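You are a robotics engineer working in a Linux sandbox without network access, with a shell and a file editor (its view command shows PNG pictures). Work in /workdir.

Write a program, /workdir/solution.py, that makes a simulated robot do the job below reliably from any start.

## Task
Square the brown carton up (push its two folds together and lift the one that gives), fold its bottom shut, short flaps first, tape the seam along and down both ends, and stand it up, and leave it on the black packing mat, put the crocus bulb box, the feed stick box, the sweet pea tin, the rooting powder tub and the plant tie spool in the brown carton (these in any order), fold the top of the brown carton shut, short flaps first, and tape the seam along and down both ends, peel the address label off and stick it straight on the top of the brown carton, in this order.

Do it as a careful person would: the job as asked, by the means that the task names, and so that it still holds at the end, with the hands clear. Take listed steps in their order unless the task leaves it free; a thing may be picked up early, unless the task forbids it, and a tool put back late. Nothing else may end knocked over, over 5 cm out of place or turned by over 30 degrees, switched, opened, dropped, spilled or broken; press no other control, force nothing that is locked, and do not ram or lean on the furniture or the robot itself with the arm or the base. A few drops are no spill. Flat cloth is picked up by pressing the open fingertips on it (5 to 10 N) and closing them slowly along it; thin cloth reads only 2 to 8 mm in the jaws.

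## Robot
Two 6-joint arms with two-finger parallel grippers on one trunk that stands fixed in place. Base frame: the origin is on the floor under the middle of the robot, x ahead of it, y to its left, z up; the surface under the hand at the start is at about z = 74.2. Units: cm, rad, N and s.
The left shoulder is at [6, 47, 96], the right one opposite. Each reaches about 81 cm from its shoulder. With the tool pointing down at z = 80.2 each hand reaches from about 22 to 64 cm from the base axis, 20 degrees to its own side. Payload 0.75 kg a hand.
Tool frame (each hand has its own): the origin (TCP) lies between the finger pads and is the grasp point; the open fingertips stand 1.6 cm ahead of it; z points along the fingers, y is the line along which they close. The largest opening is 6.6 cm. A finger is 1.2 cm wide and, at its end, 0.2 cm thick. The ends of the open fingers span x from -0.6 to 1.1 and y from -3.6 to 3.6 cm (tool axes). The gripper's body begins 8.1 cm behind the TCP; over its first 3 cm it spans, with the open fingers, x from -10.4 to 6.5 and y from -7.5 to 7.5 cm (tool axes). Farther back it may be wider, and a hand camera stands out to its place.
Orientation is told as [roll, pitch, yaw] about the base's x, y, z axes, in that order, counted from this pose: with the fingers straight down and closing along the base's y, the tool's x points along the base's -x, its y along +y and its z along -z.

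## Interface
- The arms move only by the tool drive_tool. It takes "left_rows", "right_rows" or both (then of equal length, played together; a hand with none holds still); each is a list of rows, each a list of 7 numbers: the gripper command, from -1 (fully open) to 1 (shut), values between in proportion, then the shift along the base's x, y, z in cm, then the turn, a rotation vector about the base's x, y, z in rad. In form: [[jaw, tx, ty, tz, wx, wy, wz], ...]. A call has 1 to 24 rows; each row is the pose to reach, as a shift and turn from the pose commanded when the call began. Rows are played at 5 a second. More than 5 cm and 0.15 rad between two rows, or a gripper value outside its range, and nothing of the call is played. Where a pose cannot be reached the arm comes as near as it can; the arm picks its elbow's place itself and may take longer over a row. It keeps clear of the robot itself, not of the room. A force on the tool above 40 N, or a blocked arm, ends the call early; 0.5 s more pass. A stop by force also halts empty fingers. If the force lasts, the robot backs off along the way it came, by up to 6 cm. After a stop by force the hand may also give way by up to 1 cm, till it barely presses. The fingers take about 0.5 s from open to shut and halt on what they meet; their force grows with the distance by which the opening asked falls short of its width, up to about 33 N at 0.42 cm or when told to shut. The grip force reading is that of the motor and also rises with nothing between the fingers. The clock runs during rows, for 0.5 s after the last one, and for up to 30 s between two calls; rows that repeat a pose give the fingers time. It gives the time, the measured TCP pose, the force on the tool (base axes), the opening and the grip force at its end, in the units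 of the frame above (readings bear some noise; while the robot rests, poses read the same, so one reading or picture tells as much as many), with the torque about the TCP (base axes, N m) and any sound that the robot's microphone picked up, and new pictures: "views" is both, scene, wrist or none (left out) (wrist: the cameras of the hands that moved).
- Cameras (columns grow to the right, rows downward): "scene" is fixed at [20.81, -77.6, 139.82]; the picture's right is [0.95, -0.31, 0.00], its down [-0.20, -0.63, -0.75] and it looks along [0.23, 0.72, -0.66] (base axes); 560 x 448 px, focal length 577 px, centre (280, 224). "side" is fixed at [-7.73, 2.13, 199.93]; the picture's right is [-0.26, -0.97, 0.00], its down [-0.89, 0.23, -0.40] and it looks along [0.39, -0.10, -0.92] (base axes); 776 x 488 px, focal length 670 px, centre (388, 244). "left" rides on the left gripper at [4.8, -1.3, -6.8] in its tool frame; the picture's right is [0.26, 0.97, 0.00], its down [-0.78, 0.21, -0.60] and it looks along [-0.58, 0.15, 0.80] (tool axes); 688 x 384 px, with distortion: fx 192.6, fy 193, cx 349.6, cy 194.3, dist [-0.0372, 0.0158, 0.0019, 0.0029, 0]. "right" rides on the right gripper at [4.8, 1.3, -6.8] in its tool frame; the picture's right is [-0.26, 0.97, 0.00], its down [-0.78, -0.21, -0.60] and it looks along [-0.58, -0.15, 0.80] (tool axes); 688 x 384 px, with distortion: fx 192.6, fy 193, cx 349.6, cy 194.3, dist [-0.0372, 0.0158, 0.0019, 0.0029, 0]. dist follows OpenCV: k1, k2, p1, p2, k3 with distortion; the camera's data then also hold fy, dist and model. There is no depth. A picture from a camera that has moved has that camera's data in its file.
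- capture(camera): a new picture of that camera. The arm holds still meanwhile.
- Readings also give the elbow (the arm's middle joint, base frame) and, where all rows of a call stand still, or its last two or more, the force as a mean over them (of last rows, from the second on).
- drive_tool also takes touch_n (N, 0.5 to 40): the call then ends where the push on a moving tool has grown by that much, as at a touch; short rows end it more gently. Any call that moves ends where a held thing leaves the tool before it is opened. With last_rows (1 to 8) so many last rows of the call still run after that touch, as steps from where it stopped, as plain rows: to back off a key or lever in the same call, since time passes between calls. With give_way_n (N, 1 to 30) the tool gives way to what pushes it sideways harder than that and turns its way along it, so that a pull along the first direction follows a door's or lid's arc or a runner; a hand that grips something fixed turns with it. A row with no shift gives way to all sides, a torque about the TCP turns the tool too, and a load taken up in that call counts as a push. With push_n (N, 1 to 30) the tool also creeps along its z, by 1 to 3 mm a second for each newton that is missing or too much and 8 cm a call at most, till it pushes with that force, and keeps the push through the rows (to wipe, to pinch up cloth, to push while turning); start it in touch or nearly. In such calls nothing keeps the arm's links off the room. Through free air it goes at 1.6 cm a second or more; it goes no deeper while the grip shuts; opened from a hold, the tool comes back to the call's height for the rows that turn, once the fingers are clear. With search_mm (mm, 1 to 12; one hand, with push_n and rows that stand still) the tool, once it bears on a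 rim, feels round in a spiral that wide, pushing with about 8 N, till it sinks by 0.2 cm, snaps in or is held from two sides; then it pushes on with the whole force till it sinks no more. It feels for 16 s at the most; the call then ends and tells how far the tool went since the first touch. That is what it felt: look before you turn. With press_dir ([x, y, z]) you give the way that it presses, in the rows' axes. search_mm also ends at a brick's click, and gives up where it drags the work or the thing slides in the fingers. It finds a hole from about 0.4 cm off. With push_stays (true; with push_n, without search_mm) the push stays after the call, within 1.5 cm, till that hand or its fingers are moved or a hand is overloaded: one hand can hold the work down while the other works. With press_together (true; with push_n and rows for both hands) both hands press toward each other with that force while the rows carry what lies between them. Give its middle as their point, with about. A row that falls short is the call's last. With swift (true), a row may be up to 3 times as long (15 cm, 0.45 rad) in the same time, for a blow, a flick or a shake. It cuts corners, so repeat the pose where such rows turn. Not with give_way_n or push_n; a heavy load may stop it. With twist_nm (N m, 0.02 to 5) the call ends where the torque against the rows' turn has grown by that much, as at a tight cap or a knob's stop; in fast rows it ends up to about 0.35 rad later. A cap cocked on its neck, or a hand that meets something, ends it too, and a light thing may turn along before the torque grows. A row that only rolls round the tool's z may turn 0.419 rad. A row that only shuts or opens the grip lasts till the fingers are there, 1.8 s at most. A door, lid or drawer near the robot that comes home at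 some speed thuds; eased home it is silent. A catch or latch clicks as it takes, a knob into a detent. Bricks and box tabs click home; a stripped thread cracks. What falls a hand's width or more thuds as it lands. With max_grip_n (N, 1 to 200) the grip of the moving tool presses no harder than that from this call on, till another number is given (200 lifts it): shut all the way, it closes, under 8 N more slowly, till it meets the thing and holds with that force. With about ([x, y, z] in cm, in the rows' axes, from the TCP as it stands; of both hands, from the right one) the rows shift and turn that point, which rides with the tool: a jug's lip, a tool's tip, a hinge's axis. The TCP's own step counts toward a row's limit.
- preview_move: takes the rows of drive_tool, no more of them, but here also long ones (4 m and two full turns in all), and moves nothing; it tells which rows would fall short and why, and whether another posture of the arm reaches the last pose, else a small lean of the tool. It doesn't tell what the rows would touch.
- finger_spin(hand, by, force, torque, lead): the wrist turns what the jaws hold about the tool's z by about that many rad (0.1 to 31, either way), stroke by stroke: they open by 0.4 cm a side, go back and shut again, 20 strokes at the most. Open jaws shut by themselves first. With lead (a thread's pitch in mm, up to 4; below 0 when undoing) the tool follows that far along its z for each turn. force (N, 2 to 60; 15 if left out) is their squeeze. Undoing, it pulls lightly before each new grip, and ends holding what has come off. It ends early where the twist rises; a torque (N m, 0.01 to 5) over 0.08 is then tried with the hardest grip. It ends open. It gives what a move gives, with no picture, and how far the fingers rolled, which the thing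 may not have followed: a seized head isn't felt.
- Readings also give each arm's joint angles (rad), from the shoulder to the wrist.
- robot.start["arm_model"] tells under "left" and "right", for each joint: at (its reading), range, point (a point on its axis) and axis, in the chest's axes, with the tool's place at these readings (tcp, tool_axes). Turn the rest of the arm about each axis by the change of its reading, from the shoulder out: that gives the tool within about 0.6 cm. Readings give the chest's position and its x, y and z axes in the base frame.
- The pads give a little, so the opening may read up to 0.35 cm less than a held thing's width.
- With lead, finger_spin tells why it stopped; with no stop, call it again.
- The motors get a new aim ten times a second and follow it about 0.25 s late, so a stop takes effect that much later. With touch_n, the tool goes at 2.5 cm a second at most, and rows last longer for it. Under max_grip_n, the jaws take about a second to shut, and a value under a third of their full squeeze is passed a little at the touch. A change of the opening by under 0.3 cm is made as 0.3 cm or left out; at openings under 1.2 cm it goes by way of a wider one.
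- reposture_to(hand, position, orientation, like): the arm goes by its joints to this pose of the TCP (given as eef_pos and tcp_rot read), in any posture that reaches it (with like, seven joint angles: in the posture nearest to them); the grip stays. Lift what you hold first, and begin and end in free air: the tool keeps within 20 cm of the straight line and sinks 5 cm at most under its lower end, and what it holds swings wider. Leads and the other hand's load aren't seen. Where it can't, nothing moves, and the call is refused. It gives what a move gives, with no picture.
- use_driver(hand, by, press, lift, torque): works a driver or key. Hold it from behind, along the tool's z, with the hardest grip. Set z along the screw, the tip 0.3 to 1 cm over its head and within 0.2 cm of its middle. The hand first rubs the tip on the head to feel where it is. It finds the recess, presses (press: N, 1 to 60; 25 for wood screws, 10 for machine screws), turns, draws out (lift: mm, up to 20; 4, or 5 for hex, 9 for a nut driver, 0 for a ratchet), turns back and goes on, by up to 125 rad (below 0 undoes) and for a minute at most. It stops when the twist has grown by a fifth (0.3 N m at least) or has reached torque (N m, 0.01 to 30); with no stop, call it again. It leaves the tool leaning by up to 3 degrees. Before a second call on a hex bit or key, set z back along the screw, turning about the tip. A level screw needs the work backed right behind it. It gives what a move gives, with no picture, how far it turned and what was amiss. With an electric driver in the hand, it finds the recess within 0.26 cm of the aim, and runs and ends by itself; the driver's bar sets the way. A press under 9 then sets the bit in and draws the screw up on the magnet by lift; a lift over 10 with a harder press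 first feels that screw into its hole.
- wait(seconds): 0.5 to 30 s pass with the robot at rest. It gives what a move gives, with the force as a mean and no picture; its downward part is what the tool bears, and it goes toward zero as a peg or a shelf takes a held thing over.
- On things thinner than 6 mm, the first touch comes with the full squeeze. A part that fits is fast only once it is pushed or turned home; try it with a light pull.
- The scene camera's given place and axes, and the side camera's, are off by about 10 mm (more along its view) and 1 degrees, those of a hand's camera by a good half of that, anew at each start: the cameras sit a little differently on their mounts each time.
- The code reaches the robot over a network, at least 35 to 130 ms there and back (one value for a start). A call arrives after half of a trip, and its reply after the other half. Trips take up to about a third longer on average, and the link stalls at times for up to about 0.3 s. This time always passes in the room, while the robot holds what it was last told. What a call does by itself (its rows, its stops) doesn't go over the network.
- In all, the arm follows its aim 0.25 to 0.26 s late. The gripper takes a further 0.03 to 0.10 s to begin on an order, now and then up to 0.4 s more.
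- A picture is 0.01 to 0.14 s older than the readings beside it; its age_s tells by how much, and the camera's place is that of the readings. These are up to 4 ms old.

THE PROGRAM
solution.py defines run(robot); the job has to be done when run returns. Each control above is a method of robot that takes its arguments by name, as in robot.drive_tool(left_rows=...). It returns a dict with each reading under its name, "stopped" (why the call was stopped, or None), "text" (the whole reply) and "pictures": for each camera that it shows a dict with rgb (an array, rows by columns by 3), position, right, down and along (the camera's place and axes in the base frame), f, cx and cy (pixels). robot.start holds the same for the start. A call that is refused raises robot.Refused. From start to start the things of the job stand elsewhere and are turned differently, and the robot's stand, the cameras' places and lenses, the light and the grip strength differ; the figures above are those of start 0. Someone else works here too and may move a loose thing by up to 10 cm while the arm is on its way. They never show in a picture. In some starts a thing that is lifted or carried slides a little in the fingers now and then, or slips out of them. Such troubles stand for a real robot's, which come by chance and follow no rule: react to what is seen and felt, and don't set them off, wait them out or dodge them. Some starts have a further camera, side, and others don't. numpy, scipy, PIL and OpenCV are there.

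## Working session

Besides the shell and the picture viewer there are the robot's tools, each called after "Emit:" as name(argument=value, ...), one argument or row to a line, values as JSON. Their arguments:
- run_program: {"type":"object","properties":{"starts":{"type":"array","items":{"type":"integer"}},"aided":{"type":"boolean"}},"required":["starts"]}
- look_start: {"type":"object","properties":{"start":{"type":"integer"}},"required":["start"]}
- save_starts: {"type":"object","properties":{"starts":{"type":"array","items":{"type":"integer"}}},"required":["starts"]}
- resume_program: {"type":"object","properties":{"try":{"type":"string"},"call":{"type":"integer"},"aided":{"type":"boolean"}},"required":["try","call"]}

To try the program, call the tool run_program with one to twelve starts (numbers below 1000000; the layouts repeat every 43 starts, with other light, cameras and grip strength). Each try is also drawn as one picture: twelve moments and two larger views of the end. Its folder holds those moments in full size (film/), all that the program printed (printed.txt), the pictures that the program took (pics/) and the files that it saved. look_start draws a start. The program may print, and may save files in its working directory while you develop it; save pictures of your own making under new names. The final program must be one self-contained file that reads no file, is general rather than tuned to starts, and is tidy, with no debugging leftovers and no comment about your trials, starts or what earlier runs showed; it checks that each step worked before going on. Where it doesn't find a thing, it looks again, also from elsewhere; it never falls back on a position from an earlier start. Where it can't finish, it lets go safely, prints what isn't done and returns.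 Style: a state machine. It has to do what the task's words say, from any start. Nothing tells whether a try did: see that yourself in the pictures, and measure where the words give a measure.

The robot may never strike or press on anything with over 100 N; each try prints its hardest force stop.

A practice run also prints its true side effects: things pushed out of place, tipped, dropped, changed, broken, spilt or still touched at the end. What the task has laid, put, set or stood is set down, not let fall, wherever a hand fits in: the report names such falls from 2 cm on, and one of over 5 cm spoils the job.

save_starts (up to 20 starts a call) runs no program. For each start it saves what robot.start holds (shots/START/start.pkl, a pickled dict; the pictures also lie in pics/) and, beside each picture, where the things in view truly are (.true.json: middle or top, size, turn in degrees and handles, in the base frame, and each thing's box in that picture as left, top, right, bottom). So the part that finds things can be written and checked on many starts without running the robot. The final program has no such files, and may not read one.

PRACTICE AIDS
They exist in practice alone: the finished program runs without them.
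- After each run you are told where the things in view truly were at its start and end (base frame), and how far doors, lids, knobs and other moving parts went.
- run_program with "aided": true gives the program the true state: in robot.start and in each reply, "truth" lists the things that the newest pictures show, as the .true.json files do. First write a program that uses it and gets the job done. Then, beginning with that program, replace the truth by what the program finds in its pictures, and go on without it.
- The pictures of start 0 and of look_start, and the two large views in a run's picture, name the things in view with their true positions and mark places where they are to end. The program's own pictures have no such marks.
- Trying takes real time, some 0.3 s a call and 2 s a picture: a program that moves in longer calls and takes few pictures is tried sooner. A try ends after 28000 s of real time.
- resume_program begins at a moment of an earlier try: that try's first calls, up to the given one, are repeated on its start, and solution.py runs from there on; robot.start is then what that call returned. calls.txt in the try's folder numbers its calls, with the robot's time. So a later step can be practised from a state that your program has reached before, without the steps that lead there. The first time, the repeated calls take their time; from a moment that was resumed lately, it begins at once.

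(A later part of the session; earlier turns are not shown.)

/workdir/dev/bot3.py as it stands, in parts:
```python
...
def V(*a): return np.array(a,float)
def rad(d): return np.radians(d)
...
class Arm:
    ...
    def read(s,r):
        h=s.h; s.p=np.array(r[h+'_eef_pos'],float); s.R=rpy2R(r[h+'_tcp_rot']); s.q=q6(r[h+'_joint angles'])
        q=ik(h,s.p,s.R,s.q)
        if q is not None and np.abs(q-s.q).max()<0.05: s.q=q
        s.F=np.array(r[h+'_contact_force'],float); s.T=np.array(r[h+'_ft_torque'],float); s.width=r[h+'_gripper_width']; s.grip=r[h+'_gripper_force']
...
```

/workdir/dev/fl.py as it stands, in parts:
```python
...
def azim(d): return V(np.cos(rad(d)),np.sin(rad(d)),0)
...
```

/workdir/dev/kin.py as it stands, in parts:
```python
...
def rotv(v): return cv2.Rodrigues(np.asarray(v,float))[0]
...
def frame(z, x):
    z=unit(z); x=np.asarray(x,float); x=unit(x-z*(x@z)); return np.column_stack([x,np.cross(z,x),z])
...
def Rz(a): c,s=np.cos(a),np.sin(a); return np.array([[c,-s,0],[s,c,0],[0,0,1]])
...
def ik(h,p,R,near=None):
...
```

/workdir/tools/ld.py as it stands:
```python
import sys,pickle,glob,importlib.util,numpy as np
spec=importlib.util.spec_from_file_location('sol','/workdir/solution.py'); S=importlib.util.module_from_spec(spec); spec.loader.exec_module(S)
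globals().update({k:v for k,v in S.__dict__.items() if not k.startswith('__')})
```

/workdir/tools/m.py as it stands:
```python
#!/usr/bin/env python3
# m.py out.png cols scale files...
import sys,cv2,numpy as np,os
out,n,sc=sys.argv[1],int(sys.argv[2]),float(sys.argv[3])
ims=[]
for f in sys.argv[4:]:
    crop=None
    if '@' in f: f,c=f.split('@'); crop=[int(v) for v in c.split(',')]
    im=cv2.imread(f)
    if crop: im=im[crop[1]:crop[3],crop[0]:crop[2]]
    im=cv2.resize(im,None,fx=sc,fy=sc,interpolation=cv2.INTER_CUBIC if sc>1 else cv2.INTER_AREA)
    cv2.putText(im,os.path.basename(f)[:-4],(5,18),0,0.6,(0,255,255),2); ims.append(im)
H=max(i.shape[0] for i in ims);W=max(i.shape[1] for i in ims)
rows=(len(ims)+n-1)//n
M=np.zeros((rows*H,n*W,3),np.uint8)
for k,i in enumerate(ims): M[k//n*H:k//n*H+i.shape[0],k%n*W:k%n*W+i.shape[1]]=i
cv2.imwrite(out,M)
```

```bash
cd /workdir; cat dev/sq.py dev/fl.py dev/gun.py
```

```text
EL,ER=V(0.6,0,1.6),V(0,-3.3,1.6)
def lean(Rc,sign,deg,x): return Rc@frame([0,sign*np.sin(rad(deg)),-np.cos(rad(deg))],x)
def pop(b):
    L,R=b.L,b.R
    b.snap('side')
    t=b.T('brown carton'); a=rad(t['yaw']+90); Rc=Rz(a); c=V(*t['centre'][:2],74.2)
    u=Rc@Y; v=Rc@X
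    RL=lean(Rc,-1,18,-Y); RR=lean(Rc,1,14,-X)
    tipL=c+u*11.6; tipR=c-u*27.0
    b.play({L:L.line([(tipL+4*Z,RL)],jaw=-0.6,off=EL),R:R.line([(tipR+4*Z,RR)],jaw=-1,off=ER)})
    b.play({L:L.line([(tipL+1.2*Z,RL)],1,off=EL),R:R.line([(tipR+1.0*Z,RR)],1,off=ER)}); b.settle([L,R])
    b.feel(L,-Z,2,EL); b.feel(R,-Z,2,ER); z0=L.at(EL)[2]-0.37,R.at(ER)[2]-0.05
    b.go(L,V(*tipL[:2],z0[0]+0.39),off=EL,fix=2,tol=0.08)
    b.go(R,V(*tipR[:2],z0[1]+0.87),off=ER,fix=2,tol=0.08)
    gap=lambda:(L.at(EL)-R.at(ER))@u
    while gap()>37.5: b.rel(R,0.4*u,off=ER,step=0.2)
    A=L.at(EL); C=R.at(ER)
    def squeeze(d,lift):
        eL=A-L.at(EL); eR=C+lift*Z-R.at(ER)
        eL=eL-u*(eL@u); eR=eR-u*(eR@u); eL[2]=0
        return b.both(-d*1.3*u+0.6*eL,d*0.7*u+0.6*eR,0.5,free=False)
    b.both(-0.3*u,0.7*u,0.2,free=False)
    b.rel(R,2.5*Z+0.1*u,step=0.5,free=False)
    for i in range(20):
        ok=squeeze(0.2,2.5)
        if not ok or b.wall()>4 or norm(L.F)>35 or norm(R.F)>35: break
    return Rc,A,z0
def erect(b,Rc,z0):
    L,R=b.L,b.R; u=Rc@Y
    A=L.at(EL); B=A-22*u; B[2]=z0[1]+0.35
    def arc(t,r=15): return B+r*(-u*np.cos(rad(t))+Z*np.sin(rad(t)))
    def say(t): print(b.n,t,b.wall(),R.at(ER)-arc(t),R.F)
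    b.play({L:L.line([(A-0.8*u-0.2*Z,None)],0.4,off=EL),R:R.line([(arc(25)+0.8*u,None)],0.6,off=ER)},free=False)
    b.play({L:L.line([(A-0.2*u,None)],0.4,off=EL),R:R.line([(arc(t)+0.3*u,None) for t in range(30,71,5)],2,off=ER)},free=False); say(70)
    ts=np.linspace(70,92,9)[1:]
    b.play({L:L.line([(A-0.2*u,lean(Rc,-1,38,-Y))],off=EL,rstep=0.05),R:R.line([(arc(t)-0.3*Z*(t-70)/22,lean(Rc,1,14-8*(t-70)/22,-X)) for t in ts]+[(arc(92)-1.3*Z,None)],2,off=ER)},free=False); say(92)
    b.play({L:L.line([(A+4*u+4*Z,None),(A+18*u+18*Z,None)],off=EL)})
    b.play({R:R.line([(arc(t)-dz*Z,None) for t,dz in ((100,1.3),(110,1.1),(120,0.9),(132,0.8))],1,off=ER)},free=False); say(132)
    b.wait(6)
    b.play({R:R.line([(arc(t)-dz*Z,None) for t,dz in ((120,0.2),(110,0),(100,-0.3))]+[(arc(90)-u+3*Z,None),(arc(90)-12*u+8*Z,None)],2,off=ER)}); say(90)
def flip(b):
    L,R=b.L,b.R
    b.snap('side')
    w=V(*b.T('brown carton back wall')['centre']); Rc=Rz(rad(b.T('brown carton')['yaw']+90))
    R1=Rc@frame(X,-Y); g=w+Rc@V(-5.4,0,0)
    b.go(R,V(24,-25,100),R1,off=O,jaw=-0.8)
    b.go(R,g+Rc@V(-10.5,0,2.2),off=O,say=1); b.snap('right'); b.play({R:R.line([(g+Rc@V(-4,0,2.0),None),(g-2*Rc@X,None),(g,None)],2)}); b.settle([R])
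    b.go(R,jaw=1,hold=2,free=False,say=1); b.snap('right')
    R2=frame(-Z,-X)
    b.play({R:R.line([(g+V(0,0,6),None),(V(34,-8,101),Rc@Ry(rad(35))@frame(X,-Y)),(V(39,-15,101),R2),(V(39,-15,94),R2)],2.5)}); b.snap('scene','side'); b.show()
    b.go(R,V(39,-15,92.8),off=O,fix=1); b.show(); b.go(R,V(39,-15,92.2),off=O,free=False,say=1); b.show()
    b.go(R,jaw=0,hold=2,free=False); b.rel(R,12*Z); b.snap('scene','side','right'); b.show()
def cframe(b,yaw):
    b.snap('side','scene') if False else b.snap('side')
    ws={n:b.T('brown carton %s wall'%n) for n in ('left','right','back')}; ws['front']=b.T('brown carton')
    if ws['left'] and ws['right'] and ws['left']['centre'][2]>77: l,r=V(*ws['left']['centre']),V(*ws['right']['centre']); c=(l+r)/2; e=unit((l-r)*[1,1,0])
    elif ws['back'] and ws['front'] and ws['back']['centre'][2]>77: c=(V(*ws['back']['centre'])+ws['front']['centre'])/2; e=Rz(rad(ws['front']['yaw']))@X
    else: print('no truth'); return b.mem['c']
    e=e*np.sign(e@Rz(rad(yaw))@X)
    return c+5*Z,e,np.cross(Z,e)
def leaning(out,deg,x): return frame(-Z*np.cos(rad(deg))-out*np.sin(rad(deg)),x)
def onflap(h,out,t,r,Rt,deep=0):
    m=out*np.cos(rad(t))+Z*np.sin(rad(t))
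    return h+r*(-out*np.sin(rad(t))+Z*np.cos(rad(t)))+(0.6*abs(Rt[:,0]@m)+0.18-deep)*m
def azim(d): return V(np.cos(rad(d)),np.sin(rad(d)),0)
def fold(b,a,h,out,xdir,swing=O,lean=42,short=True,hold=3,dbg=False,shut=2.1):
    al=rad(28); face=-out*np.cos(al)+Z*np.sin(al); Rv=rotv(np.cross(Z,swing))@frame(-Z,xdir); N=7 if short else 13
    def Rt(l): return rotv(np.cross(out,Z)*rad(l))@Rv
    off=V(0,-np.sign(Rv[:,1]@out)*3.5,1.6)
    def P(i,u): return h-out*i+Z*u
    def edge(t,f,up=0): return P(7.5*np.sin(rad(t)),7.5*np.cos(rad(t))+up)-2.5*face,None,-N*f*(Z+0.2*out)
    def run(wps,tag):
        b.play({a:a.line(wps,1.0,off=off)},free=False)
        if dbg: b.snap('side'); b.show(tag); print(a.at(off)-a.want(off),a.felt())
    travel(b,{a:(edge(-5,0,3)[0],Rt(lean),off,-1)})
    b.go(a,edge(0,0,1)[0],off=off,fix=1)
    run([edge(0,0),edge(2,0.8),edge(12,1)],12); run([edge(20,1),edge(30,0.8)],30)
    run([edge(t,0.6) for t in (40,50,60)],60)
    run([(P(5.4,1.5),Rt(lean*0.7),-N*0.7*Z),(P(5.4,0.7),Rt(10 if short else 25)),(P(5.4,0.1),Rt(0 if short else 20))],90)
    if short:
        b.play({a:a.line([(P(4.2,-3.0),rotv(np.cross(Z,xdir)*rad(10))@Rv)],1.5,off=off)},free=False); b.jaws({a:jaw_for(shut)})
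        if dbg: b.snap('side'); b.show('squeezed')
    b.wait(hold)
    if short: b.jaws({a:jaw_for(5.5)}); b.rel(a,12*Z,F=O)
    else: b.play({a:a.line([(P(3.5,3.5),None,O),(P(3,7),Rt(30)),(P(7,10),Rt(40))],2,off=off)})
def press_both(b,c,e,n,at=-5,lean=40,N=18):
    L=b.L; Rt=leaning(-e,lean,Z); p=c+at*e+0.55*Z
    travel(b,{L:(p+8*Z,Rt,TIP,-1)},skip=('carton',))
    b.go(L,p+5*Z,step=1.5,free=False); b.go(L,p,F=-N*Z,step=1,free=False,say=1); print(L.felt())
def gunR(th,travel=-X):
    gx=-np.sin(rad(th))*travel-np.cos(rad(th))*Z; gy=np.sin(rad(th))*Z-np.cos(rad(th))*travel
    return np.column_stack([gx,gy,np.cross(gx,gy)])
G2T=np.diag([1.0,-1.0,-1.0])
def gstate(b):
    t=b.T('red tape gun'); return t and (t['centre'],t['yaw'],t['tilt'],t['handles'])
def rollup(roller,Rg,R1,s0):
    w=logR(R1@Rg.T); path=[]
    for s in np.linspace(s0,1,17):
        Rk=rotv(w*s)@Rg; gz=Rk[:,2]
        path.append((V(*roller[:2],74.1+1.2*np.sqrt(1-gz[2]**2)),Rk@G2T))
    return path
def takegun(b,e,gxg=-18.6):
    R=b.R; t=b.T('red tape gun') or dict(centre=[42.9,-35.8],yaw=5)
    Rg=Rz(rad(t['yaw'])); roller=V(*t['centre'][:2],76.9)+Rg@V(14.15,-5.05,0)
    g=roller+Rg@V(gxg,3.36,-0.9); Rt=Rg@Rx(rad(9))@G2T
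    travel(b,{R:(g+24*Z,R0,O,-0.3)}); reposture(b,R,g+20*Z,Rt,-1)
    b.go(R,g+8*Z,Rt,off=O); b.go(R,g+3*Z,off=O,fix=1); b.go(R,g,off=O,step=1,fix=1,say=1)
    b.jaws({R:1},2)
    off=G2T.T@(Rg.T@(roller-R.p)); foot=off+V(0,0,2.9); b.mem['off']=off; b.mem['gun']=(roller,Rg)
    R1=gunR(10,-e); path=rollup(roller,Rg,R1,0.12)
    R.load=(0.002,V(8.6,-0.6,-0.9))
    b.play({R:R.line(path,off=foot)},free=False)
    R.load=(0.005,V(8.6,-0.6,-0.9))
    b.go(R,V(*roller[:2],80),R1@G2T,off=foot,say=1)
    R.held=np.array([[18.6,3.36,-.9,3.2],[15,1,-.9,3.5],[8.1,-2.3,-.9,6.2],[-4.9,0,-.9,2.5],[-9,0,-.9,2]]); R.point=off
    return off
def look(b,a,target,frm,up=Z,jaw=-1):
    d=unit(np.array(target)-frm); R=frame(d,up); R=R@Ry(rad(17))
    b.go(a,frm-R@V(4.8,-1.3 if a.h=='left' else 1.3,-6.8),R,off=O,jaw=jaw)
def putgun(b,e):
    R=b.R; off=b.mem['off']; roller,Rg=b.mem['gun']; foot=off+V(0,0,2.9); R1=gunR(10,-e)
    travel(b,{R:(V(*roller[:2],82),R1@G2T,foot,None)})
    path=rollup(roller,Rg,R1,0.0)[::-1]
    b.go(R,path[0][0]+1.2*Z,off=foot,step=1.5,fix=1)
    R.load=(0.002,R.load[1]); R.held=np.zeros((0,4)); R.point=TIP
    b.play({R:R.line(path[:-2],off=foot)},free=False)
    R.load=(0,O); g=roller+Rg@V(-18.6,3.36,-0.9); Rt=Rg@Rx(rad(9))@G2T
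    b.go(R,g,Rt,off=O,step=1,free=False,say=1); b.jaws({R:-0.3},2); b.snap('scene'); print(gstate(b))
    b.go(R,g+20*Z,off=O)
```

```bash
cd /workdir; cat dev/tp.py dev/e36.py dev/ov.py dev/e39.py dev/e22.py dev/e31.py
```

```text
def gunner(b):
    L,R=b.L,b.R; c,e,n=b.mem['c']; off=b.mem['off']
    def W(s,z,th,fe=0,fz=0): return c+s*e+z*Z,gunR(th,-e)@G2T,fe*e+fz*Z
    def run(wps,*cams,step=1.0,free=False):
        b.play({R:R.line(wps,step,0.08,off=off)},free=free); b.snap(*cams); d=R.at(off)-c
        g=gstate(b); tr=''
        if g:
            v=V(*g[3][0])-g[0]; th=np.degrees(np.arctan2(-v@e,v[2]))-10.2; p=g[0]+gunR(th,-e)@V(14.15,-5.05,0)-c; tr=V(p@e,p@n,p[2],th)
        t=b.T('brown carton inside'); k=t and V(*t['top'])-c
        print(b.n,'s,n,z',V(d@e,d@n,d[2]),'true',tr,'F',R.F,'w',R.width,'carton',t and (V(k@e,k@n),t['yaw']))
    return W,run
def main(b):
    L,R=b.L,b.R
    c,e,n=b.mem['c']=cframe(b,-45); print(c,e)
    b.world['carton']=Box(c-8.6*Z,(23,16,18.3),np.column_stack([e,n,Z]))
    off=takegun(b,e); W,run=gunner(b); run([W(0,0,0)][:0]+[(None,None)],'scene')
    travel(b,{R:(*W(15.5,-4.5,-10)[:2],off,None)}); b.settle([R],off); run([(None,None)],'scene',free=True)
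    run([W(13.3,-4.5,-10),W(13.1,-4.5,-10,-3)],'scene')
    run([W(13.1,1.5,-10,-3),W(12.3,2.6,-10,-3,2),W(10,2.4,-10,-1,0),W(9,2.0,-10,0,-6),W(3,2.0,-5,0,-6)],'scene')
    b.go(L,F=O,free=False); b.rel(L,3*Z-e); b.snap('left'); b.show()
    Rt=leaning(azim(80),45,Z); p=c+1*e+4*n+0.55*Z
    travel(b,{L:(p+azim(80)*10+10*Z,Rt,TIP,1)},skip=('carton',))
    run([W(-3,1.9,10,0,-6),W(-9,1.8,45,0,-6)],'scene','left'); b.show()
    b.go(L,p+1.5*Z); b.go(L,p,F=-12*Z,free=False)
    run([W(-11.35,1.8,55,0,-4),W(-12.6,1.3,60,0,-2),W(-12.8,0,65,2,0),W(-12.55,-1,65,3,0)],'scene')
    run([W(-12.55,-5.5,65,3,0)],'scene','side')
    for th in (50,40,32,24): run([W(-12.55-max(0,(36-th)*0.05),-5.5,th,3,0)],'scene')
    run([W(-14,-5.5,24),W(-19,-4,24)],'scene','side',free=True); b.show()
def corner(h,C,Rc,al,cam,f=0,out=0):
    s=SG[h]; e,n,u=Rc.T; k=s*(11.35*e-7.85*n); d=-s*unit(e-n); al=rad(al)
    return C+k+d*(3.3-out-0.6*abs(np.sin(al))),frame(d*np.cos(al)-u*np.sin(al),u*cam),-f*unit(k)
def overpath(c,psi,to,land,sg,d=7.0):
    C0=V(c[0],c[1],92.1-d); C1=V(to[0],to[1],74.2+d); M=V(min(to[0],c[0],38)-1,(c[1]+to[1])/2,94.5); R0_=Rz(rad(psi)); ax=unit(R0_@V(1,-1,0))
    turn=rad(land-(psi-90))
    up=[(C0+(M-C0)*[t*t,t*t,t],R0_,1,t) for t in np.linspace(0,1,9)]
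    roll=[(M,rotv(ax*f*sg)@R0_,np.cos(f),1) for f in np.linspace(0,np.pi,31)[1:]]
    down=[(C1+(M-C1)*[t*t,t*t,t],Rz(turn*(1-t))@roll[-1][1],-1,t) for t in np.linspace(1,0,13)[1:]]
    return up,roll,down
def turnover(b,c,e,to,N=10,dbg=True):
    L,R=b.L,b.R; psi=np.degrees(np.arctan2(e[1],e[0])); up,roll,down=overpath(c,psi,to,-135,1); pitch={L:(30,10,35),R:(30,10,40)}
    def W(a,C,Rc,k,t,f=N,out=0,dz=0):
        a0,am,a1=pitch[a]; al=a0 if k>0 else a1
        return corner(a.h,C+dz*Z,Rc,k*(al+(am-al)*t),1,f,out)
    def both(fn,**kw):
        ok=b.play({a:[(a.jaw,p-Rt@TIP,Rt,F) for p,Rt,F in fn(a)] for a in (L,R)},**{'free':False,**kw})
        if dbg: b.snap('scene'); t=b.T('brown carton'); print(b.n,t and (t['centre'],t['yaw'],t['tilt']),'gap %.2f'%norm(L.at()-R.at()),L.F,R.F)
        return ok
    travel(b,{a:(*W(a,*up[0],0,6)[:2],TIP,-1) for a in (L,R)}); b.settle([L,R])
    both(lambda a:[W(a,*up[0],0,o) for o in (4,2,1.2,0.6,0.2)]+[W(a,*up[0],f) for f in (2,5,8,N,N)])
    both(lambda a:[W(a,*x) for x in up[1:]]); both(lambda a:[W(a,*x) for x in roll[:15]]); both(lambda a:[W(a,*x) for x in roll[15:]])
    both(lambda a:[W(a,*x) for x in down[:-1]]+[W(a,*down[-1],dz=z) for z in (0.5,0,-0.4,-0.8,-0.8)])
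    both(lambda a:[W(a,*down[-1],f,o,z) for f,o,z in ((5,0,-0.4),(0,0,0),(0,1,0),(0,3,0),(0,5,1),(0,7,4),(0,8,8),(0,8,12),(0,8,16))],free=True)
def upright(b,yaw):
    b.snap('side'); t=b.T('brown carton inside')
    if not t or t["top"][2]>80 or abs(t["yaw"])==90: print('no truth'); return V(37.5,-15,84.6),azim(45),azim(135)
    e=azim(t['yaw']); e=e*np.sign(e@azim(yaw)); return V(*t['top'][:2],84.6),e,np.cross(Z,e)
def splay(b,c,e,n,to=75):
    L,R=b.L,b.R; out={L:n,R:-n}
    def W(a,t,f=0,up=0):
        o=out[a]; m=o*np.cos(rad(t))-Z*np.sin(rad(t))
        return c+7.5*o+5.5*(o*np.sin(rad(t))+Z*np.cos(rad(t)))-0.6*m+up*Z,leaning(o,40,o),f*m
    travel(b,{a:(*W(a,-25,0,6)[:2],TIP,1) for a in (L,R)}); b.settle([L,R])
    b.play({a:a.line([W(a,-25),W(a,-10,1)]+[W(a,t,2) for t in np.linspace(0,to,9)],1.5,off=TIP) for a in (L,R)},free=False)
    b.snap('side','scene'); b.show('pressed')
    b.play({a:a.line([W(a,to-20,0,1),W(a,20,0,3),W(a,20,0,9)],2,off=TIP) for a in (L,R)})
    b.snap('side','scene'); b.show('free'); b.wait(10); b.snap('side'); b.show('later')
def gather(b,c,e,n,tos=(7.3,6.3,5.3)):
    L,R=b.L,b.R; out={L:n,R:-n}
    def W(a,r,z,f=0): o=out[a]; return c+(r+0.6)*o+z*Z,leaning(o,25,o),-f*o
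    travel(b,{a:(*W(a,15,9)[:2],TIP,1) for a in (L,R)})
    b.play({a:a.line([W(a,14,4.5),W(a,11,4.5)],2,off=TIP) for a in (L,R)})
    for r in tos:
        b.play({a:a.line([W(a,r+1,4.8,2),W(a,r,5,2)],1.2,off=TIP) for a in (L,R)},free=False); b.wait(2); b.snap('side'); b.show('pushed')
        b.play({a:a.line([W(a,11,5)],2,off=TIP) for a in (L,R)}); b.snap('side'); b.show('free')
    b.play({a:a.line([W(a,13,14)],2,off=TIP) for a in (L,R)})
def swing(b,c,e,to,psi):
    R=b.R; p0=np.degrees(np.arctan2(e[1],e[0]))
    def W(t,z=0):
        ee=azim(p0+(psi-p0)*t); n=np.cross(Z,ee)
        return c+(V(*to,c[2])-c)*t-11.2*ee+z*Z,leaning(-n,12,n)
    travel(b,{R:(*W(0,10),TIP,-0.5)}); b.go(R,W(0,-0.3)[0],fix=1); b.jaws({R:1},2)
    b.play({R:R.line([W(t,-0.2) for t in np.linspace(0,1,13)],2,off=TIP)},free=False)
    b.jaws({R:-0.3}); b.rel(R,11*Z)
def main(b):
    L,R=b.L,b.R
    c,e,n=upright(b,45); gather(b,c,e,n)
    travel(b,{L:(V(32,22,104),R0,O,-1)})
    c,e,n=upright(b,45); swing(b,c,e,(38,-10),135)
    c,e,n=b.mem['c']=upright(b,-45); print(c,e); b.show()
    if c[0]==37.5: c,e,n=V(38,-10,84.6),azim(-45),azim(45)
    b.world['carton']=Box(c-1.5*Z,(23,16,18.3),np.column_stack([e,n,Z]))
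    fold(b,R,c+11.15*e,e,-n,shut=4.6); b.snap('side'); b.show(); fold(b,R,c-11.15*e,-e,-n); b.snap('side'); b.show()
    fold(b,R,c+7.7*n+0.35*Z,n,-e,short=False,dbg=True)
    travel(b,{R:(V(38,-36,104),R0,O,-1)})
    fold(b,L,c-7.7*n-2*e+0.35*Z,-n,e,swing=-e*rad(35),lean=33,short=False,dbg=True)
    b.snap('side'); b.show()
    press_both(b,c,e,n); b.snap('side','scene','left'); b.show()
def main(b):
    Rc,A,z0=pop(b); print(b.n,b.wall()); erect(b,Rc,z0); flip(b)
def main(b):
    L,R=b.L,b.R; b.mem['c']=(V(38.6,-10.85,91.8),Rz(rad(-45))@X,Rz(rad(-45))@Y)
    c,e,n=b.mem['c']=cframe(b,-45)
    fold(b,R,c+11.15*e,e,-n); fold(b,R,c-11.15*e,-e,-n)
    c,e,n=b.mem['c']=cframe(b,-45); print(c,e); b.show()
    fold(b,R,c+7.7*n+0.35*Z,n,-e,short=False,dbg=True)
    travel(b,{R:(V(38,-36,104),R0,O,-1)})
    c,e,n=b.mem['c']=cframe(b,-45); print(c,e); b.show()
    fold(b,L,c-7.7*n-2*e+0.35*Z,-n,e,swing=-e*rad(35),lean=33,short=False,dbg=True)
    c,e,n=b.mem['c']=cframe(b,-45); print(c,e); b.show()
    press_both(b,c,e,n); b.snap('side','scene','left'); b.show()
```

```bash
cd /workdir; cat > tmp/t.py <<'E'
exec(open('/workdir/tools/ld.py').read())
c,e,n=V(38,-10,84.6),azim(-45),azim(45)
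for z in (91.8,84.6):
  for yw in (0,10,20,-10):
    for sw in (35,25):
      out=-n; h=V(38,-10,z)-7.7*n-2*e; xdir=Rz(rad(yw))@e; swing=-e*rad(sw)
      Rv=rotv(np.cross(Z,swing))@frame(-Z,xdir)
      o=[]
      for l,p in ((33,h+8*Z+2*out),(20,h-5.4*out),(40,h-7*out+10*Z)):
        Rt=rotv(np.cross(out,Z)*rad(l))@Rv; off=V(0,-np.sign(Rv[:,1]@out)*3.5,1.6)
        q=ik('left',p-Rt@off,Rt); o.append(None if q is None else q[3:].round(2))
      print(z,yw,sw,o)
E
python3 tmp/t.py
```

```text
91.8 0 35 [array([ 0.26,  0.8 , -2.66]), array([ 0.12,  0.64, -2.76]), array([ 0.61,  0.79, -2.99])]
91.8 0 25 [array([ 0.35,  1.15, -2.69]), array([ 0.21,  0.96, -2.83]), array([ 0.6 ,  1.1 , -2.94])]
91.8 10 35 [array([ 0.26,  0.82, -2.49]), array([ 0.12,  0.66, -2.59]), array([ 0.6 ,  0.81, -2.81])]
91.8 10 25 [array([ 0.34,  1.21, -2.5 ]), array([ 0.2 ,  0.98, -2.65]), array([ 0.6 ,  1.13, -2.76])]
91.8 20 35 [array([ 0.27,  0.84, -2.32]), array([ 0.13,  0.68, -2.43]), array([ 0.6 ,  0.83, -2.63])]
91.8 20 25 [array([ 0.34,  1.31, -2.29]), array([ 0.21,  1.01, -2.48]), array([ 0.6 ,  1.15, -2.57])]
91.8 -10 35 [array([ 0.26,  0.77, -2.84]), array([ 0.12,  0.62, -2.93]), array([0.61, 0.77, 3.11])]
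91.8 -10 25 [array([ 0.35,  1.11, -2.87]), array([ 0.21,  0.93, -3.  ]), array([ 0.61,  1.07, -3.13])]
84.6 0 35 [array([ 0.34,  0.59, -2.76]), array([ 0.16,  0.46, -2.81]), array([0.76, 0.62, 3.09])]
84.6 0 25 [array([ 0.41,  0.9 , -2.8 ]), array([ 0.24,  0.77, -2.88]), array([ 0.69,  0.92, -3.11])]
84.6 10 35 [array([ 0.34,  0.61, -2.59]), array([ 0.16,  0.48, -2.64]), array([ 0.75,  0.64, -3.01])]
84.6 10 25 [array([ 0.4 ,  0.93, -2.62]), array([ 0.24,  0.79, -2.71]), array([ 0.69,  0.94, -2.92])]
84.6 20 35 [array([ 0.34,  0.63, -2.42]), array([ 0.17,  0.5 , -2.47]), array([ 0.74,  0.66, -2.83])]
84.6 20 25 [array([ 0.4 ,  0.96, -2.44]), array([ 0.24,  0.82, -2.54]), array([ 0.68,  0.95, -2.74])]
84.6 -10 35 [array([ 0.34,  0.57, -2.94]), array([ 0.16,  0.44, -2.98]), array([0.78, 0.61, 2.9 ])]
84.6 -10 25 [array([ 0.41,  0.87, -2.99]), array([ 0.25,  0.74, -3.06]), array([0.7 , 0.89, 2.98])]
```

```bash
cd /workdir; sed -i 's/(P(3,7),Rt(30)),(P(7,10),Rt(40))/(P(3,7),Rt(30)),(P(6,11),Rt(30))/' dev/fl.py; ./mk -r 064 207 dev/sq.py dev/fl.py dev/gun.py dev/ov.py dev/e39.py; python3 tools/dry.py
```

```text
Traceback Unreachable left [ 31.42 -12.45  91.6 ] [ 1.09  0.65  1.29  0.58  0.49 -3.07] [('main', 501), ('fold', 383), ('run', 378), ('play', 140), ('plan', 102)]
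 t=110
```

```bash
cd /workdir; sed -i 's/swing=-e\*rad(35),lean=33/swing=-e*rad(28),lean=33/' dev/e39.py; ./mk -r 064 207 dev/sq.py dev/fl.py dev/gun.py dev/ov.py dev/e39.py; python3 tools/dry.py; sed -i 's/swing=-e\*rad(28),lean=33/swing=-e*rad(24),lean=33/' dev/e39.py; ./mk -r 064 207 dev/sq.py dev/fl.py dev/gun.py dev/ov.py dev/e39.py; python3 tools/dry.py
```

```text
Traceback Unreachable left [ 31.85 -12.26  91.15] [ 1.05  0.71  1.16  0.57  0.68 -3.06] [('main', 501), ('fold', 383), ('run', 378), ('play', 140), ('plan', 102)]
 t=110
Traceback Unreachable left [ 32.2  -12.05  90.66] [ 1.03  0.75  1.08  0.56  0.8  -3.06] [('main', 501), ('fold', 383), ('run', 378), ('play', 140), ('plan', 102)]
 t=110
```

```bash
cd /workdir; sed -i 's/-n,e,swing=-e\*rad(24),lean=33/-n,azim(-45+10),swing=-e*rad(32),lean=33/' dev/e39.py; ./mk -r 064 207 dev/sq.py dev/fl.py dev/gun.py dev/ov.py dev/e39.py; python3 tools/dry.py; grep -n "azim(-45+10)" solution.py
```

```text
ok t=124
501:    fold(b,L,c-7.7*n-2*e+0.35*Z,-n,azim(-45+10),swing=-e*rad(32),lean=33,short=False,dbg=True)
```

Emit:
resume_program(
  try="064_start21",
  call=207,
  aided=true,
)

```text
start 21: the program ran to its end; ended at 469 s after 90 calls; force stops 2, the hardest at 42 N; side effects: sw carton back top is still touched; sw carton front top is still touched; picture: runs/065_start21/film.png
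truly, at the start (base frame, cm): brown carton middle [38.5, 0.5, 74.4], turned -90.0 degrees; black packing mat top [38.5, -7.0, 74.2], turned 90.0 degrees; crocus bulb box middle [33.4, 27.2, 76.0], turned -89.0 degrees; brown carton inside top [34.0, 0.5, 82.0], turned -90.0 degrees; feed stick box middle [42.5, 24.8, 75.2], turned -70.0 degrees; sweet pea tin middle [54.4, 19.2, 75.1], turned -37.0 degrees; rooting powder tub middle [56.6, 27.4, 76.0], turned -85.0 degrees; plant tie spool middle [56.5, 3.4, 76.0], turned 29.0 degrees; address label middle [61.5, -17.0, 81.5], turned -90.0 degrees; hanging planter middle [57.0, 41.0, 121.1], turned 90.0 degrees; brown carton front bottom flap middle [29.6, 0.5, 74.4], turned to 0.0 degrees (shut 90.0, open 0.0); brown carton back bottom flap middle [29.6, -14.5, 75.3], turned to 0.0 degrees (shut 90.0, open 0.0); brown carton left wall middle [38.5, 4.0, 75.0], turned to 2.0 degrees (shut 90.0, open 0.0); brown carton left bottom flap middle [30.0, 4.0, 75.0], turned to 0.0 degrees (shut 90.0, open 0.0); brown carton back wall middle [38.5, -14.5, 75.3], turned to 178.0 degrees (shut 90.0, open 0.0); brown carton left top flap middle [47.0, 4.0, 75.0], turned to 0.0 degrees (shut 90.0, open 0.0)
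truly, at the end (base frame, cm): brown carton middle [28.5, -9.6, 79.8], turned 132.0 degrees; black packing mat top [38.5, -7.0, 74.2], turned 90.0 degrees; crocus bulb box middle [33.4, 27.2, 76.0], turned -89.0 degrees; brown carton inside top [34.1, -4.5, 75.1], turned 132.0 degrees; feed stick box middle [42.5, 24.8, 75.2], turned -70.0 degrees; sweet pea tin middle [54.4, 19.2, 75.1], turned -37.0 degrees; rooting powder tub middle [56.6, 27.4, 76.0], turned -85.0 degrees; plant tie spool middle [56.5, 3.4, 76.0], turned 29.0 degrees; address label middle [61.5, -17.0, 81.5], turned -90.0 degrees; brown carton back top flap middle [37.4, -0.8, 86.8], turned to 53.4 degrees (shut 90.0, open 0.0); brown carton front top flap middle [31.1, -7.2, 86.5], turned to 63.1 degrees (shut 90.0, open 0.0); brown carton left top flap middle [41.7, -12.3, 88.1], turned to 0.1 degrees (shut 90.0, open 0.0); brown carton back wall middle [39.5, 1.2, 79.4], turned to 92.1 degrees (shut 90.0, open 0.0); brown carton right top flap middle [26.7, 4.1, 88.1], turned to 1.3 degrees (shut 90.0, open 0.0); brown carton left wall middle [41.5, -12.5, 79.6], turned to 87.9 degrees (shut 90.0, open 0.0); brown carton back bottom flap middle [36.6, -1.5, 74.4], turned to 89.2 degrees (shut 90.0, open 0.0)
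truly, parts that move: brown carton front bottom flap turns from 90 (shut) to 0 (open) degrees: 0 at the start, 0 to 88.7 on the way, 88.7 at the end; brown carton back bottom flap turns from 90 (shut) to 0 (open) degrees: 0 at the start, 0 to 90 on the way, 89.2 at the end; brown carton left wall turns from 90 (shut) to 0 (open) degrees: 2 at the start, 2 to 87.9 on the way, 87.9 at the end; brown carton left bottom flap turns from 90 (shut) to 0 (open) degrees: 0 at the start, 0 to 90.1 on the way, 89.7 at the end; brown carton back wall turns from 90 (shut) to 0 (open) degrees: 178 at the start, 92.1 to 178 on the way, 92.1 at the end; brown carton left top flap turns from 90 (shut) to 0 (open) degrees: 0 at the start, 0 to 2.4 on the way, 0.1 at the end; brown carton right wall turns from 90 (shut) to 0 (open) degrees: 87.5 at the start, 87.4 to 87.5 on the way, 87.4 at the end; brown carton right top flap turns from 90 (shut) to 0 (open) degrees: -0 at the start, -1.6 to 1.3 on the way, 1.3 at the end
89 btf:-10 bw:92 fbf:88 ftf:-16 ltf:0 rtf:0
#218 pushed _carton [31.9, -8.8, 79.8] y40 t91 bbf:89 btf:16 bw:92 fbf:88 ftf:8 ltf:0 lw:87 rtf:0 rw:87
#220 free _carton [31.9, -8.8, 79.8] y40 t91 bbf:89 btf:1 bw:92 fbf:88 ftf:-3 ltf:0 rtf:0
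#223 pushed _carton [31.9, -8.8, 79.8] y40 t91 bbf:89 btf:25 bw:92 fbf:88 ftf:19 ltf:0 lw:87 rtf:0 rw:87
#225 free _carton [31.9, -8.9, 79.8] y40 t91 bbf:89 btf:5 bw:92 fbf:88 ftf:3 ltf:0 rtf:0
[39.2 -9.6 84.6] [ 0.64 -0.77 -0.  ]
#238  _carton [33.2, -14.6, 79.4] y130 t88 btf:4 bw:92 ftf:3 lbf:89 ltf:0 lw:87 rtf:0
  STOP 244 stopped in row 6 (right hand): the force on the tool passed its limit at 42 N (the readings are from after the stop); the commanded pose is now the me
#250  _carton [29.3, -9.6, 79.8] y130 t91 btf:4 bw:92 ftf:3 lbf:89 ltf:1 lw:87 rtf:0
#262  _carton [28.2, -9.7, 79.4] y132 t89 bbf:89 btf:4 bw:92 ftf:1 ltf:1 rbf:89 rtf:-1 rw:87
#267 12 _carton [28.4, -9.5, 79.8] y132 t91 bbf:89 btf:31 bw:92 ftf:1 lbf:89 ltf:1 lw:87
[-0.74 -1.   -1.9 ] [ 2.7   3.65 -7.91]
#269 30 _carton [28.1, -9.6, 79.4] y132 t89 bbf:89 btf:42 bw:92 ftf:1 lbf:89 ltf:1 lw:87 rtf:-1
[-0.57 -1.01 -1.77] [ 0.37  5.72 -8.66]
#271 60 _carton [27.5, -9.8, 79.4] y130 t89 bbf:89 btf:61 bw:92 fbf:88 ftf:1 lbf:89 ltf:1 lw:87 rtf:-1
[-0.32 -0.69 -0.88] [  5.86  11.93 -12.14]
#273 90 _carton [27.4, -9.7, 79.7] y130 t91 bbf:89 btf:78 bw:92 fbf:88 ftf:1 lbf:89 ltf:1 lw:87 rtf:-1
[0.04 0.02 0.37] [  1.76   6.07 -14.64]
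#282 12 _carton [27.2, -9.9, 79.4] y130 t89 bbf:89 btf:42 bw:92 fbf:88 ftf:33 lbf:89 ltf:1 lw:87 rtf:-1
[ 1.63  1.13 -0.09] [  3.02 -10.55 -16.43]
#284 30 _carton [27.2, -9.9, 79.4] y130 t89 bbf:89 btf:42 bw:92 fbf:88 ftf:48 lbf:89 ltf:0 lw:87 rtf:-1
[ 1.13  0.75 -0.55] [  1.98  -5.15 -14.33]
#286 60 _carton [27.4, -9.8, 79.8] y130 t91 btf:47 bw:92 fbf:88 ftf:66 lbf:89 ltf:0 lw:87 rtf:-1
[ 0.15 -0.06  0.23] [  1.99  -0.91 -11.29]
#288 90 _carton [27.5, -9.7, 79.8] y130 t91 bbf:89 btf:60 bw:92 fbf:88 ftf:87 lbf:89 ltf:0 lw:87 rtf:-1
[-1.06 -1.07  0.57] [  3.57   0.39 -15.54]
#291  _carton [28.0, -9.4, 79.8] y131 t91 btf:42 bw:92 fbf:88 ftf:49 lbf:89 ltf:0 lw:87 rtf:-1 rw:87
  STOP 294 stopped in row 5 (left hand): the force on the tool passed its limit at 40 N (the readings are from after the stop); the commanded pose is now the mea
#294 left at [35.82 -6.04 88.14] err [ 0.21 -0.4   2.43] [-2. -1.  1.] F [-0.9  2.3  0.6] w 6.59
[ 12.26 -21.71 -22.21]
#297  _carton [28.5, -9.6, 79.8] y132 t91 bbf:89 btf:53 bw:92 ftf:63 ltf:0 lw:87 rtf:1
```

```bash
cd /workdir; cat runs/065_start21/printed.txt | head -30; ls runs/065_start21/pics | head -80; sed -n 205,260p runs/065_start21/calls.txt | cut -c1-150
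```

```text
#213 pushed _carton [31.8, -9.0, 79.8] y41 t91 bbf:89 btf:5 bw:92 fbf:88 ftf:-4 ltf:0 lw:87 rtf:0 rw:87
#215 free _carton [31.9, -8.8, 79.8] y40 t91 bbf:89 btf:-10 bw:92 fbf:88 ftf:-16 ltf:0 rtf:0
#218 pushed _carton [31.9, -8.8, 79.8] y40 t91 bbf:89 btf:16 bw:92 fbf:88 ftf:8 ltf:0 lw:87 rtf:0 rw:87
#220 free _carton [31.9, -8.8, 79.8] y40 t91 bbf:89 btf:1 bw:92 fbf:88 ftf:-3 ltf:0 rtf:0
#223 pushed _carton [31.9, -8.8, 79.8] y40 t91 bbf:89 btf:25 bw:92 fbf:88 ftf:19 ltf:0 lw:87 rtf:0 rw:87
#225 free _carton [31.9, -8.9, 79.8] y40 t91 bbf:89 btf:5 bw:92 fbf:88 ftf:3 ltf:0 rtf:0
[39.2 -9.6 84.6] [ 0.64 -0.77 -0.  ]
#238  _carton [33.2, -14.6, 79.4] y130 t88 btf:4 bw:92 ftf:3 lbf:89 ltf:0 lw:87 rtf:0
  STOP 244 stopped in row 6 (right hand): the force on the tool passed its limit at 42 N (the readings are from after the stop); the commanded pose is now the me
#250  _carton [29.3, -9.6, 79.8] y130 t91 btf:4 bw:92 ftf:3 lbf:89 ltf:1 lw:87 rtf:0
#262  _carton [28.2, -9.7, 79.4] y132 t89 bbf:89 btf:4 bw:92 ftf:1 ltf:1 rbf:89 rtf:-1 rw:87
#267 12 _carton [28.4, -9.5, 79.8] y132 t91 bbf:89 btf:31 bw:92 ftf:1 lbf:89 ltf:1 lw:87
[-0.74 -1.   -1.9 ] [ 2.7   3.65 -7.91]
#269 30 _carton [28.1, -9.6, 79.4] y132 t89 bbf:89 btf:42 bw:92 ftf:1 lbf:89 ltf:1 lw:87 rtf:-1
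[-0.57 -1.01 -1.77] [ 0.37  5.72 -8.66]
#271 60 _carton [27.5, -9.8, 79.4] y130 t89 bbf:89 btf:61 bw:92 fbf:88 ftf:1 lbf:89 ltf:1 lw:87 rtf:-1
[-0.32 -0.69 -0.88] [  5.86  11.93 -12.14]
#273 90 _carton [27.4, -9.7, 79.7] y130 t91 bbf:89 btf:78 bw:92 fbf:88 ftf:1 lbf:89 ltf:1 lw:87 rtf:-1
[0.04 0.02 0.37] [  1.76   6.07 -14.64]
#282 12 _carton [27.2, -9.9, 79.4] y130 t89 bbf:89 btf:42 bw:92 fbf:88 ftf:33 lbf:89 ltf:1 lw:87 rtf:-1
[ 1.63  1.13 -0.09] [  3.02 -10.55 -16.43]
#284 30 _carton [27.2, -9.9, 79.4] y130 t89 bbf:89 btf:42 bw:92 fbf:88 ftf:48 lbf:89 ltf:0 lw:87 rtf:-1
[ 1.13  0.75 -0.55] [  1.98  -5.15 -14.33]
#286 60 _carton [27.4, -9.8, 79.8] y130 t91 btf:47 bw:92 fbf:88 ftf:66 lbf:89 ltf:0 lw:87 rtf:-1
[ 0.15 -0.06  0.23] [  1.99  -0.91 -11.29]
#288 90 _carton [27.5, -9.7, 79.8] y130 t91 bbf:89 btf:60 bw:92 fbf:88 ftf:87 lbf:89 ltf:0 lw:87 rtf:-1
[-1.06 -1.07  0.57] [  3.57   0.39 -15.54]
#291  _carton [28.0, -9.4, 79.8] y131 t91 btf:42 bw:92 fbf:88 ftf:49 lbf:89 ltf:0 lw:87 rtf:-1 rw:87
  STOP 294 stopped in row 5 (left hand): the force on the tool passed its limit at 40 N (the readings are from after the stop); the commanded pose is now the mea
#294 left at [35.82 -6.04 88.14] err [ 0.21 -0.4   2.43] [-2. -1.  1.] F [-0.9  2.3  0.6] w 6.59
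255_side.json
255_side.png
256_side.json
256_side.png
261_side.json
261_side.png
263_side.json
263_side.png
266_side.json
266_side.png
268_side.json
268_side.png
272_side.json
272_side.png
274_side.json
274_side.png
277_side.json
277_side.png
288_side.json
288_side.png
301_side.json
301_side.png
314_side.json
314_side.png
319_side.json
319_side.png
321_side.json
321_side.png
323_side.json
323_side.png
325_side.json
325_side.png
335_side.json
335_side.png
337_side.json
337_side.png
339_side.json
339_side.png
341_side.json
341_side.png
344_side.json
344_side.png
349_side.json
349_side.png
350_scene.json
350_scene.png
351_left.json
351_left.png
205 322.2 s capture
206 332.8 s wait
207 333.0 s capture
208 333.1 s capture
209 334.8 s drive_tool
210 336.4 s drive_tool
211 337.9 s drive_tool
212 340.5 s wait
213 340.7 s capture
214 341.7 s drive_tool
215 341.9 s capture
216 343.5 s drive_tool
217 346.2 s wait
218 346.3 s capture
219 347.6 s drive_tool
220 347.7 s capture
221 349.4 s drive_tool
222 352.0 s wait
223 352.2 s capture
224 353.6 s drive_tool
225 353.7 s capture
226 355.3 s drive_tool
227 358.0 s drive_tool
228 358.2 s capture
229 363.6 s drive_tool
230 365.1 s drive_tool
231 366.5 s drive_tool
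232 367.4 s drive_tool
233 368.7 s drive_tool
234 374.1 s drive_tool
235 375.0 s drive_tool
236 376.0 s drive_tool
237 377.5 s drive_tool
238 377.6 s capture
239 380.1 s drive_tool
240 381.0 s drive_tool
241 382.6 s drive_tool
242 384.1 s drive_tool
243 386.0 s drive_tool
244 387.9 s drive_tool
245 389.9 s drive_tool
246 391.0 s drive_tool
247 394.6 s wait
248 395.6 s drive_tool
249 397.1 s drive_tool
250 397.3 s capture
251 399.8 s drive_tool
252 400.6 s drive_tool
253 402.3 s drive_tool
254 403.7 s drive_tool
255 405.6 s drive_tool
256 408.0 s drive_tool
257 409.3 s drive_tool
258 410.9 s drive_tool
259 414.6 s wait
260 416.5 s drive_tool
```

View /workdir/runs/065_start21/film.png

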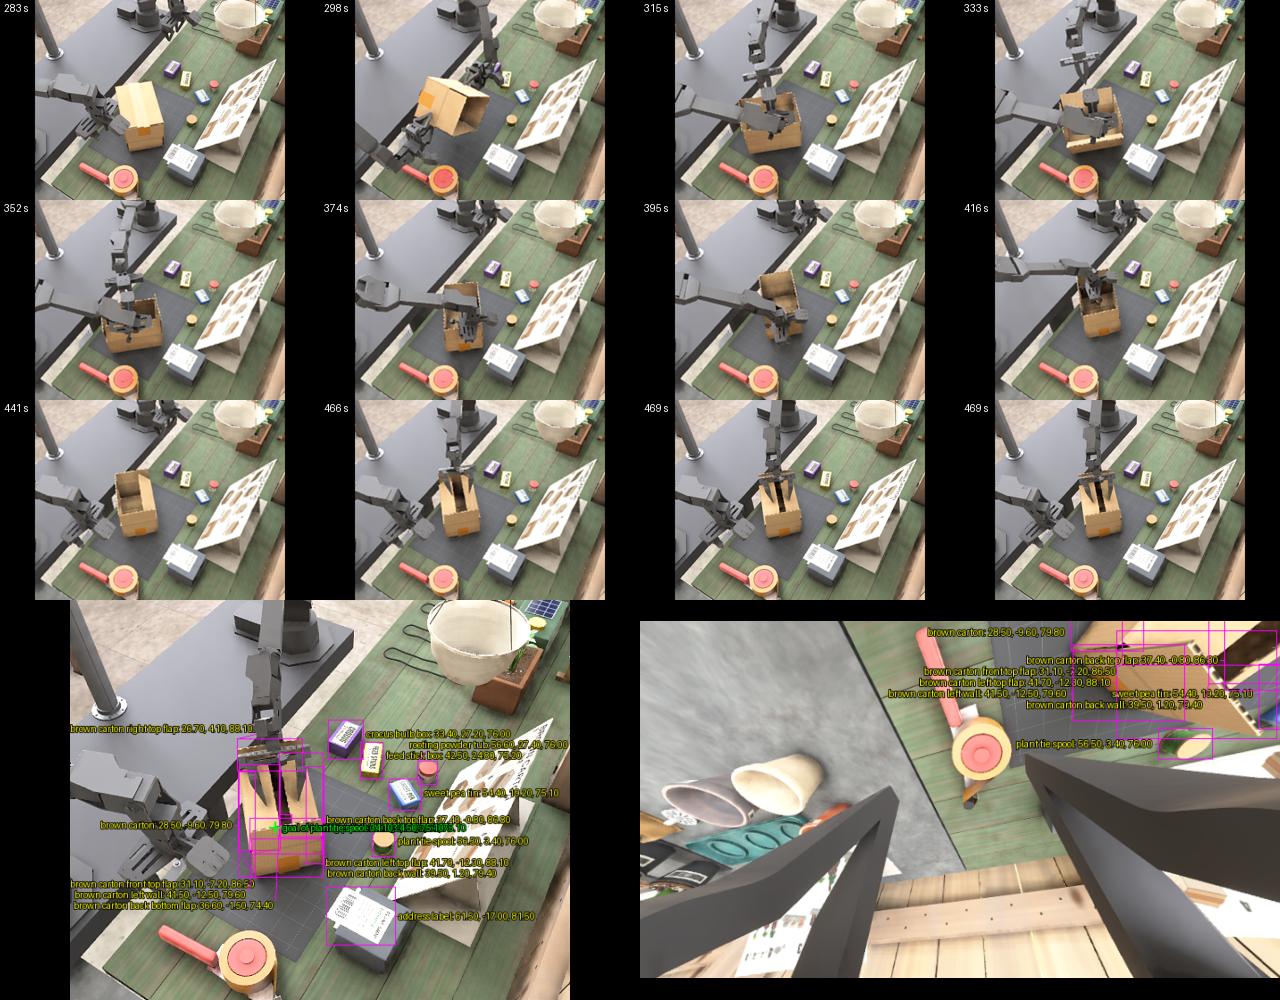

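```bash
cd /workdir; ls runs/065_start21/film; ls runs/065_start21/ ; python3 tools/m.py tmp/a.png 2 1.4 $(ls runs/065_start21/film/*.png | sed -n 6,8p) runs/065_start21/pics/288_side.png@200,100,620,436
```

```text
00_283s.png
01_298s.png
02_315s.png
03_333s.png
04_352s.png
05_374s.png
06_395s.png
07_416s.png
08_441s.png
09_466s.png
10_469s.png
11_469s.png
calls.txt
film
film.png
pics
printed.txt
solution.py
states.pkl
```

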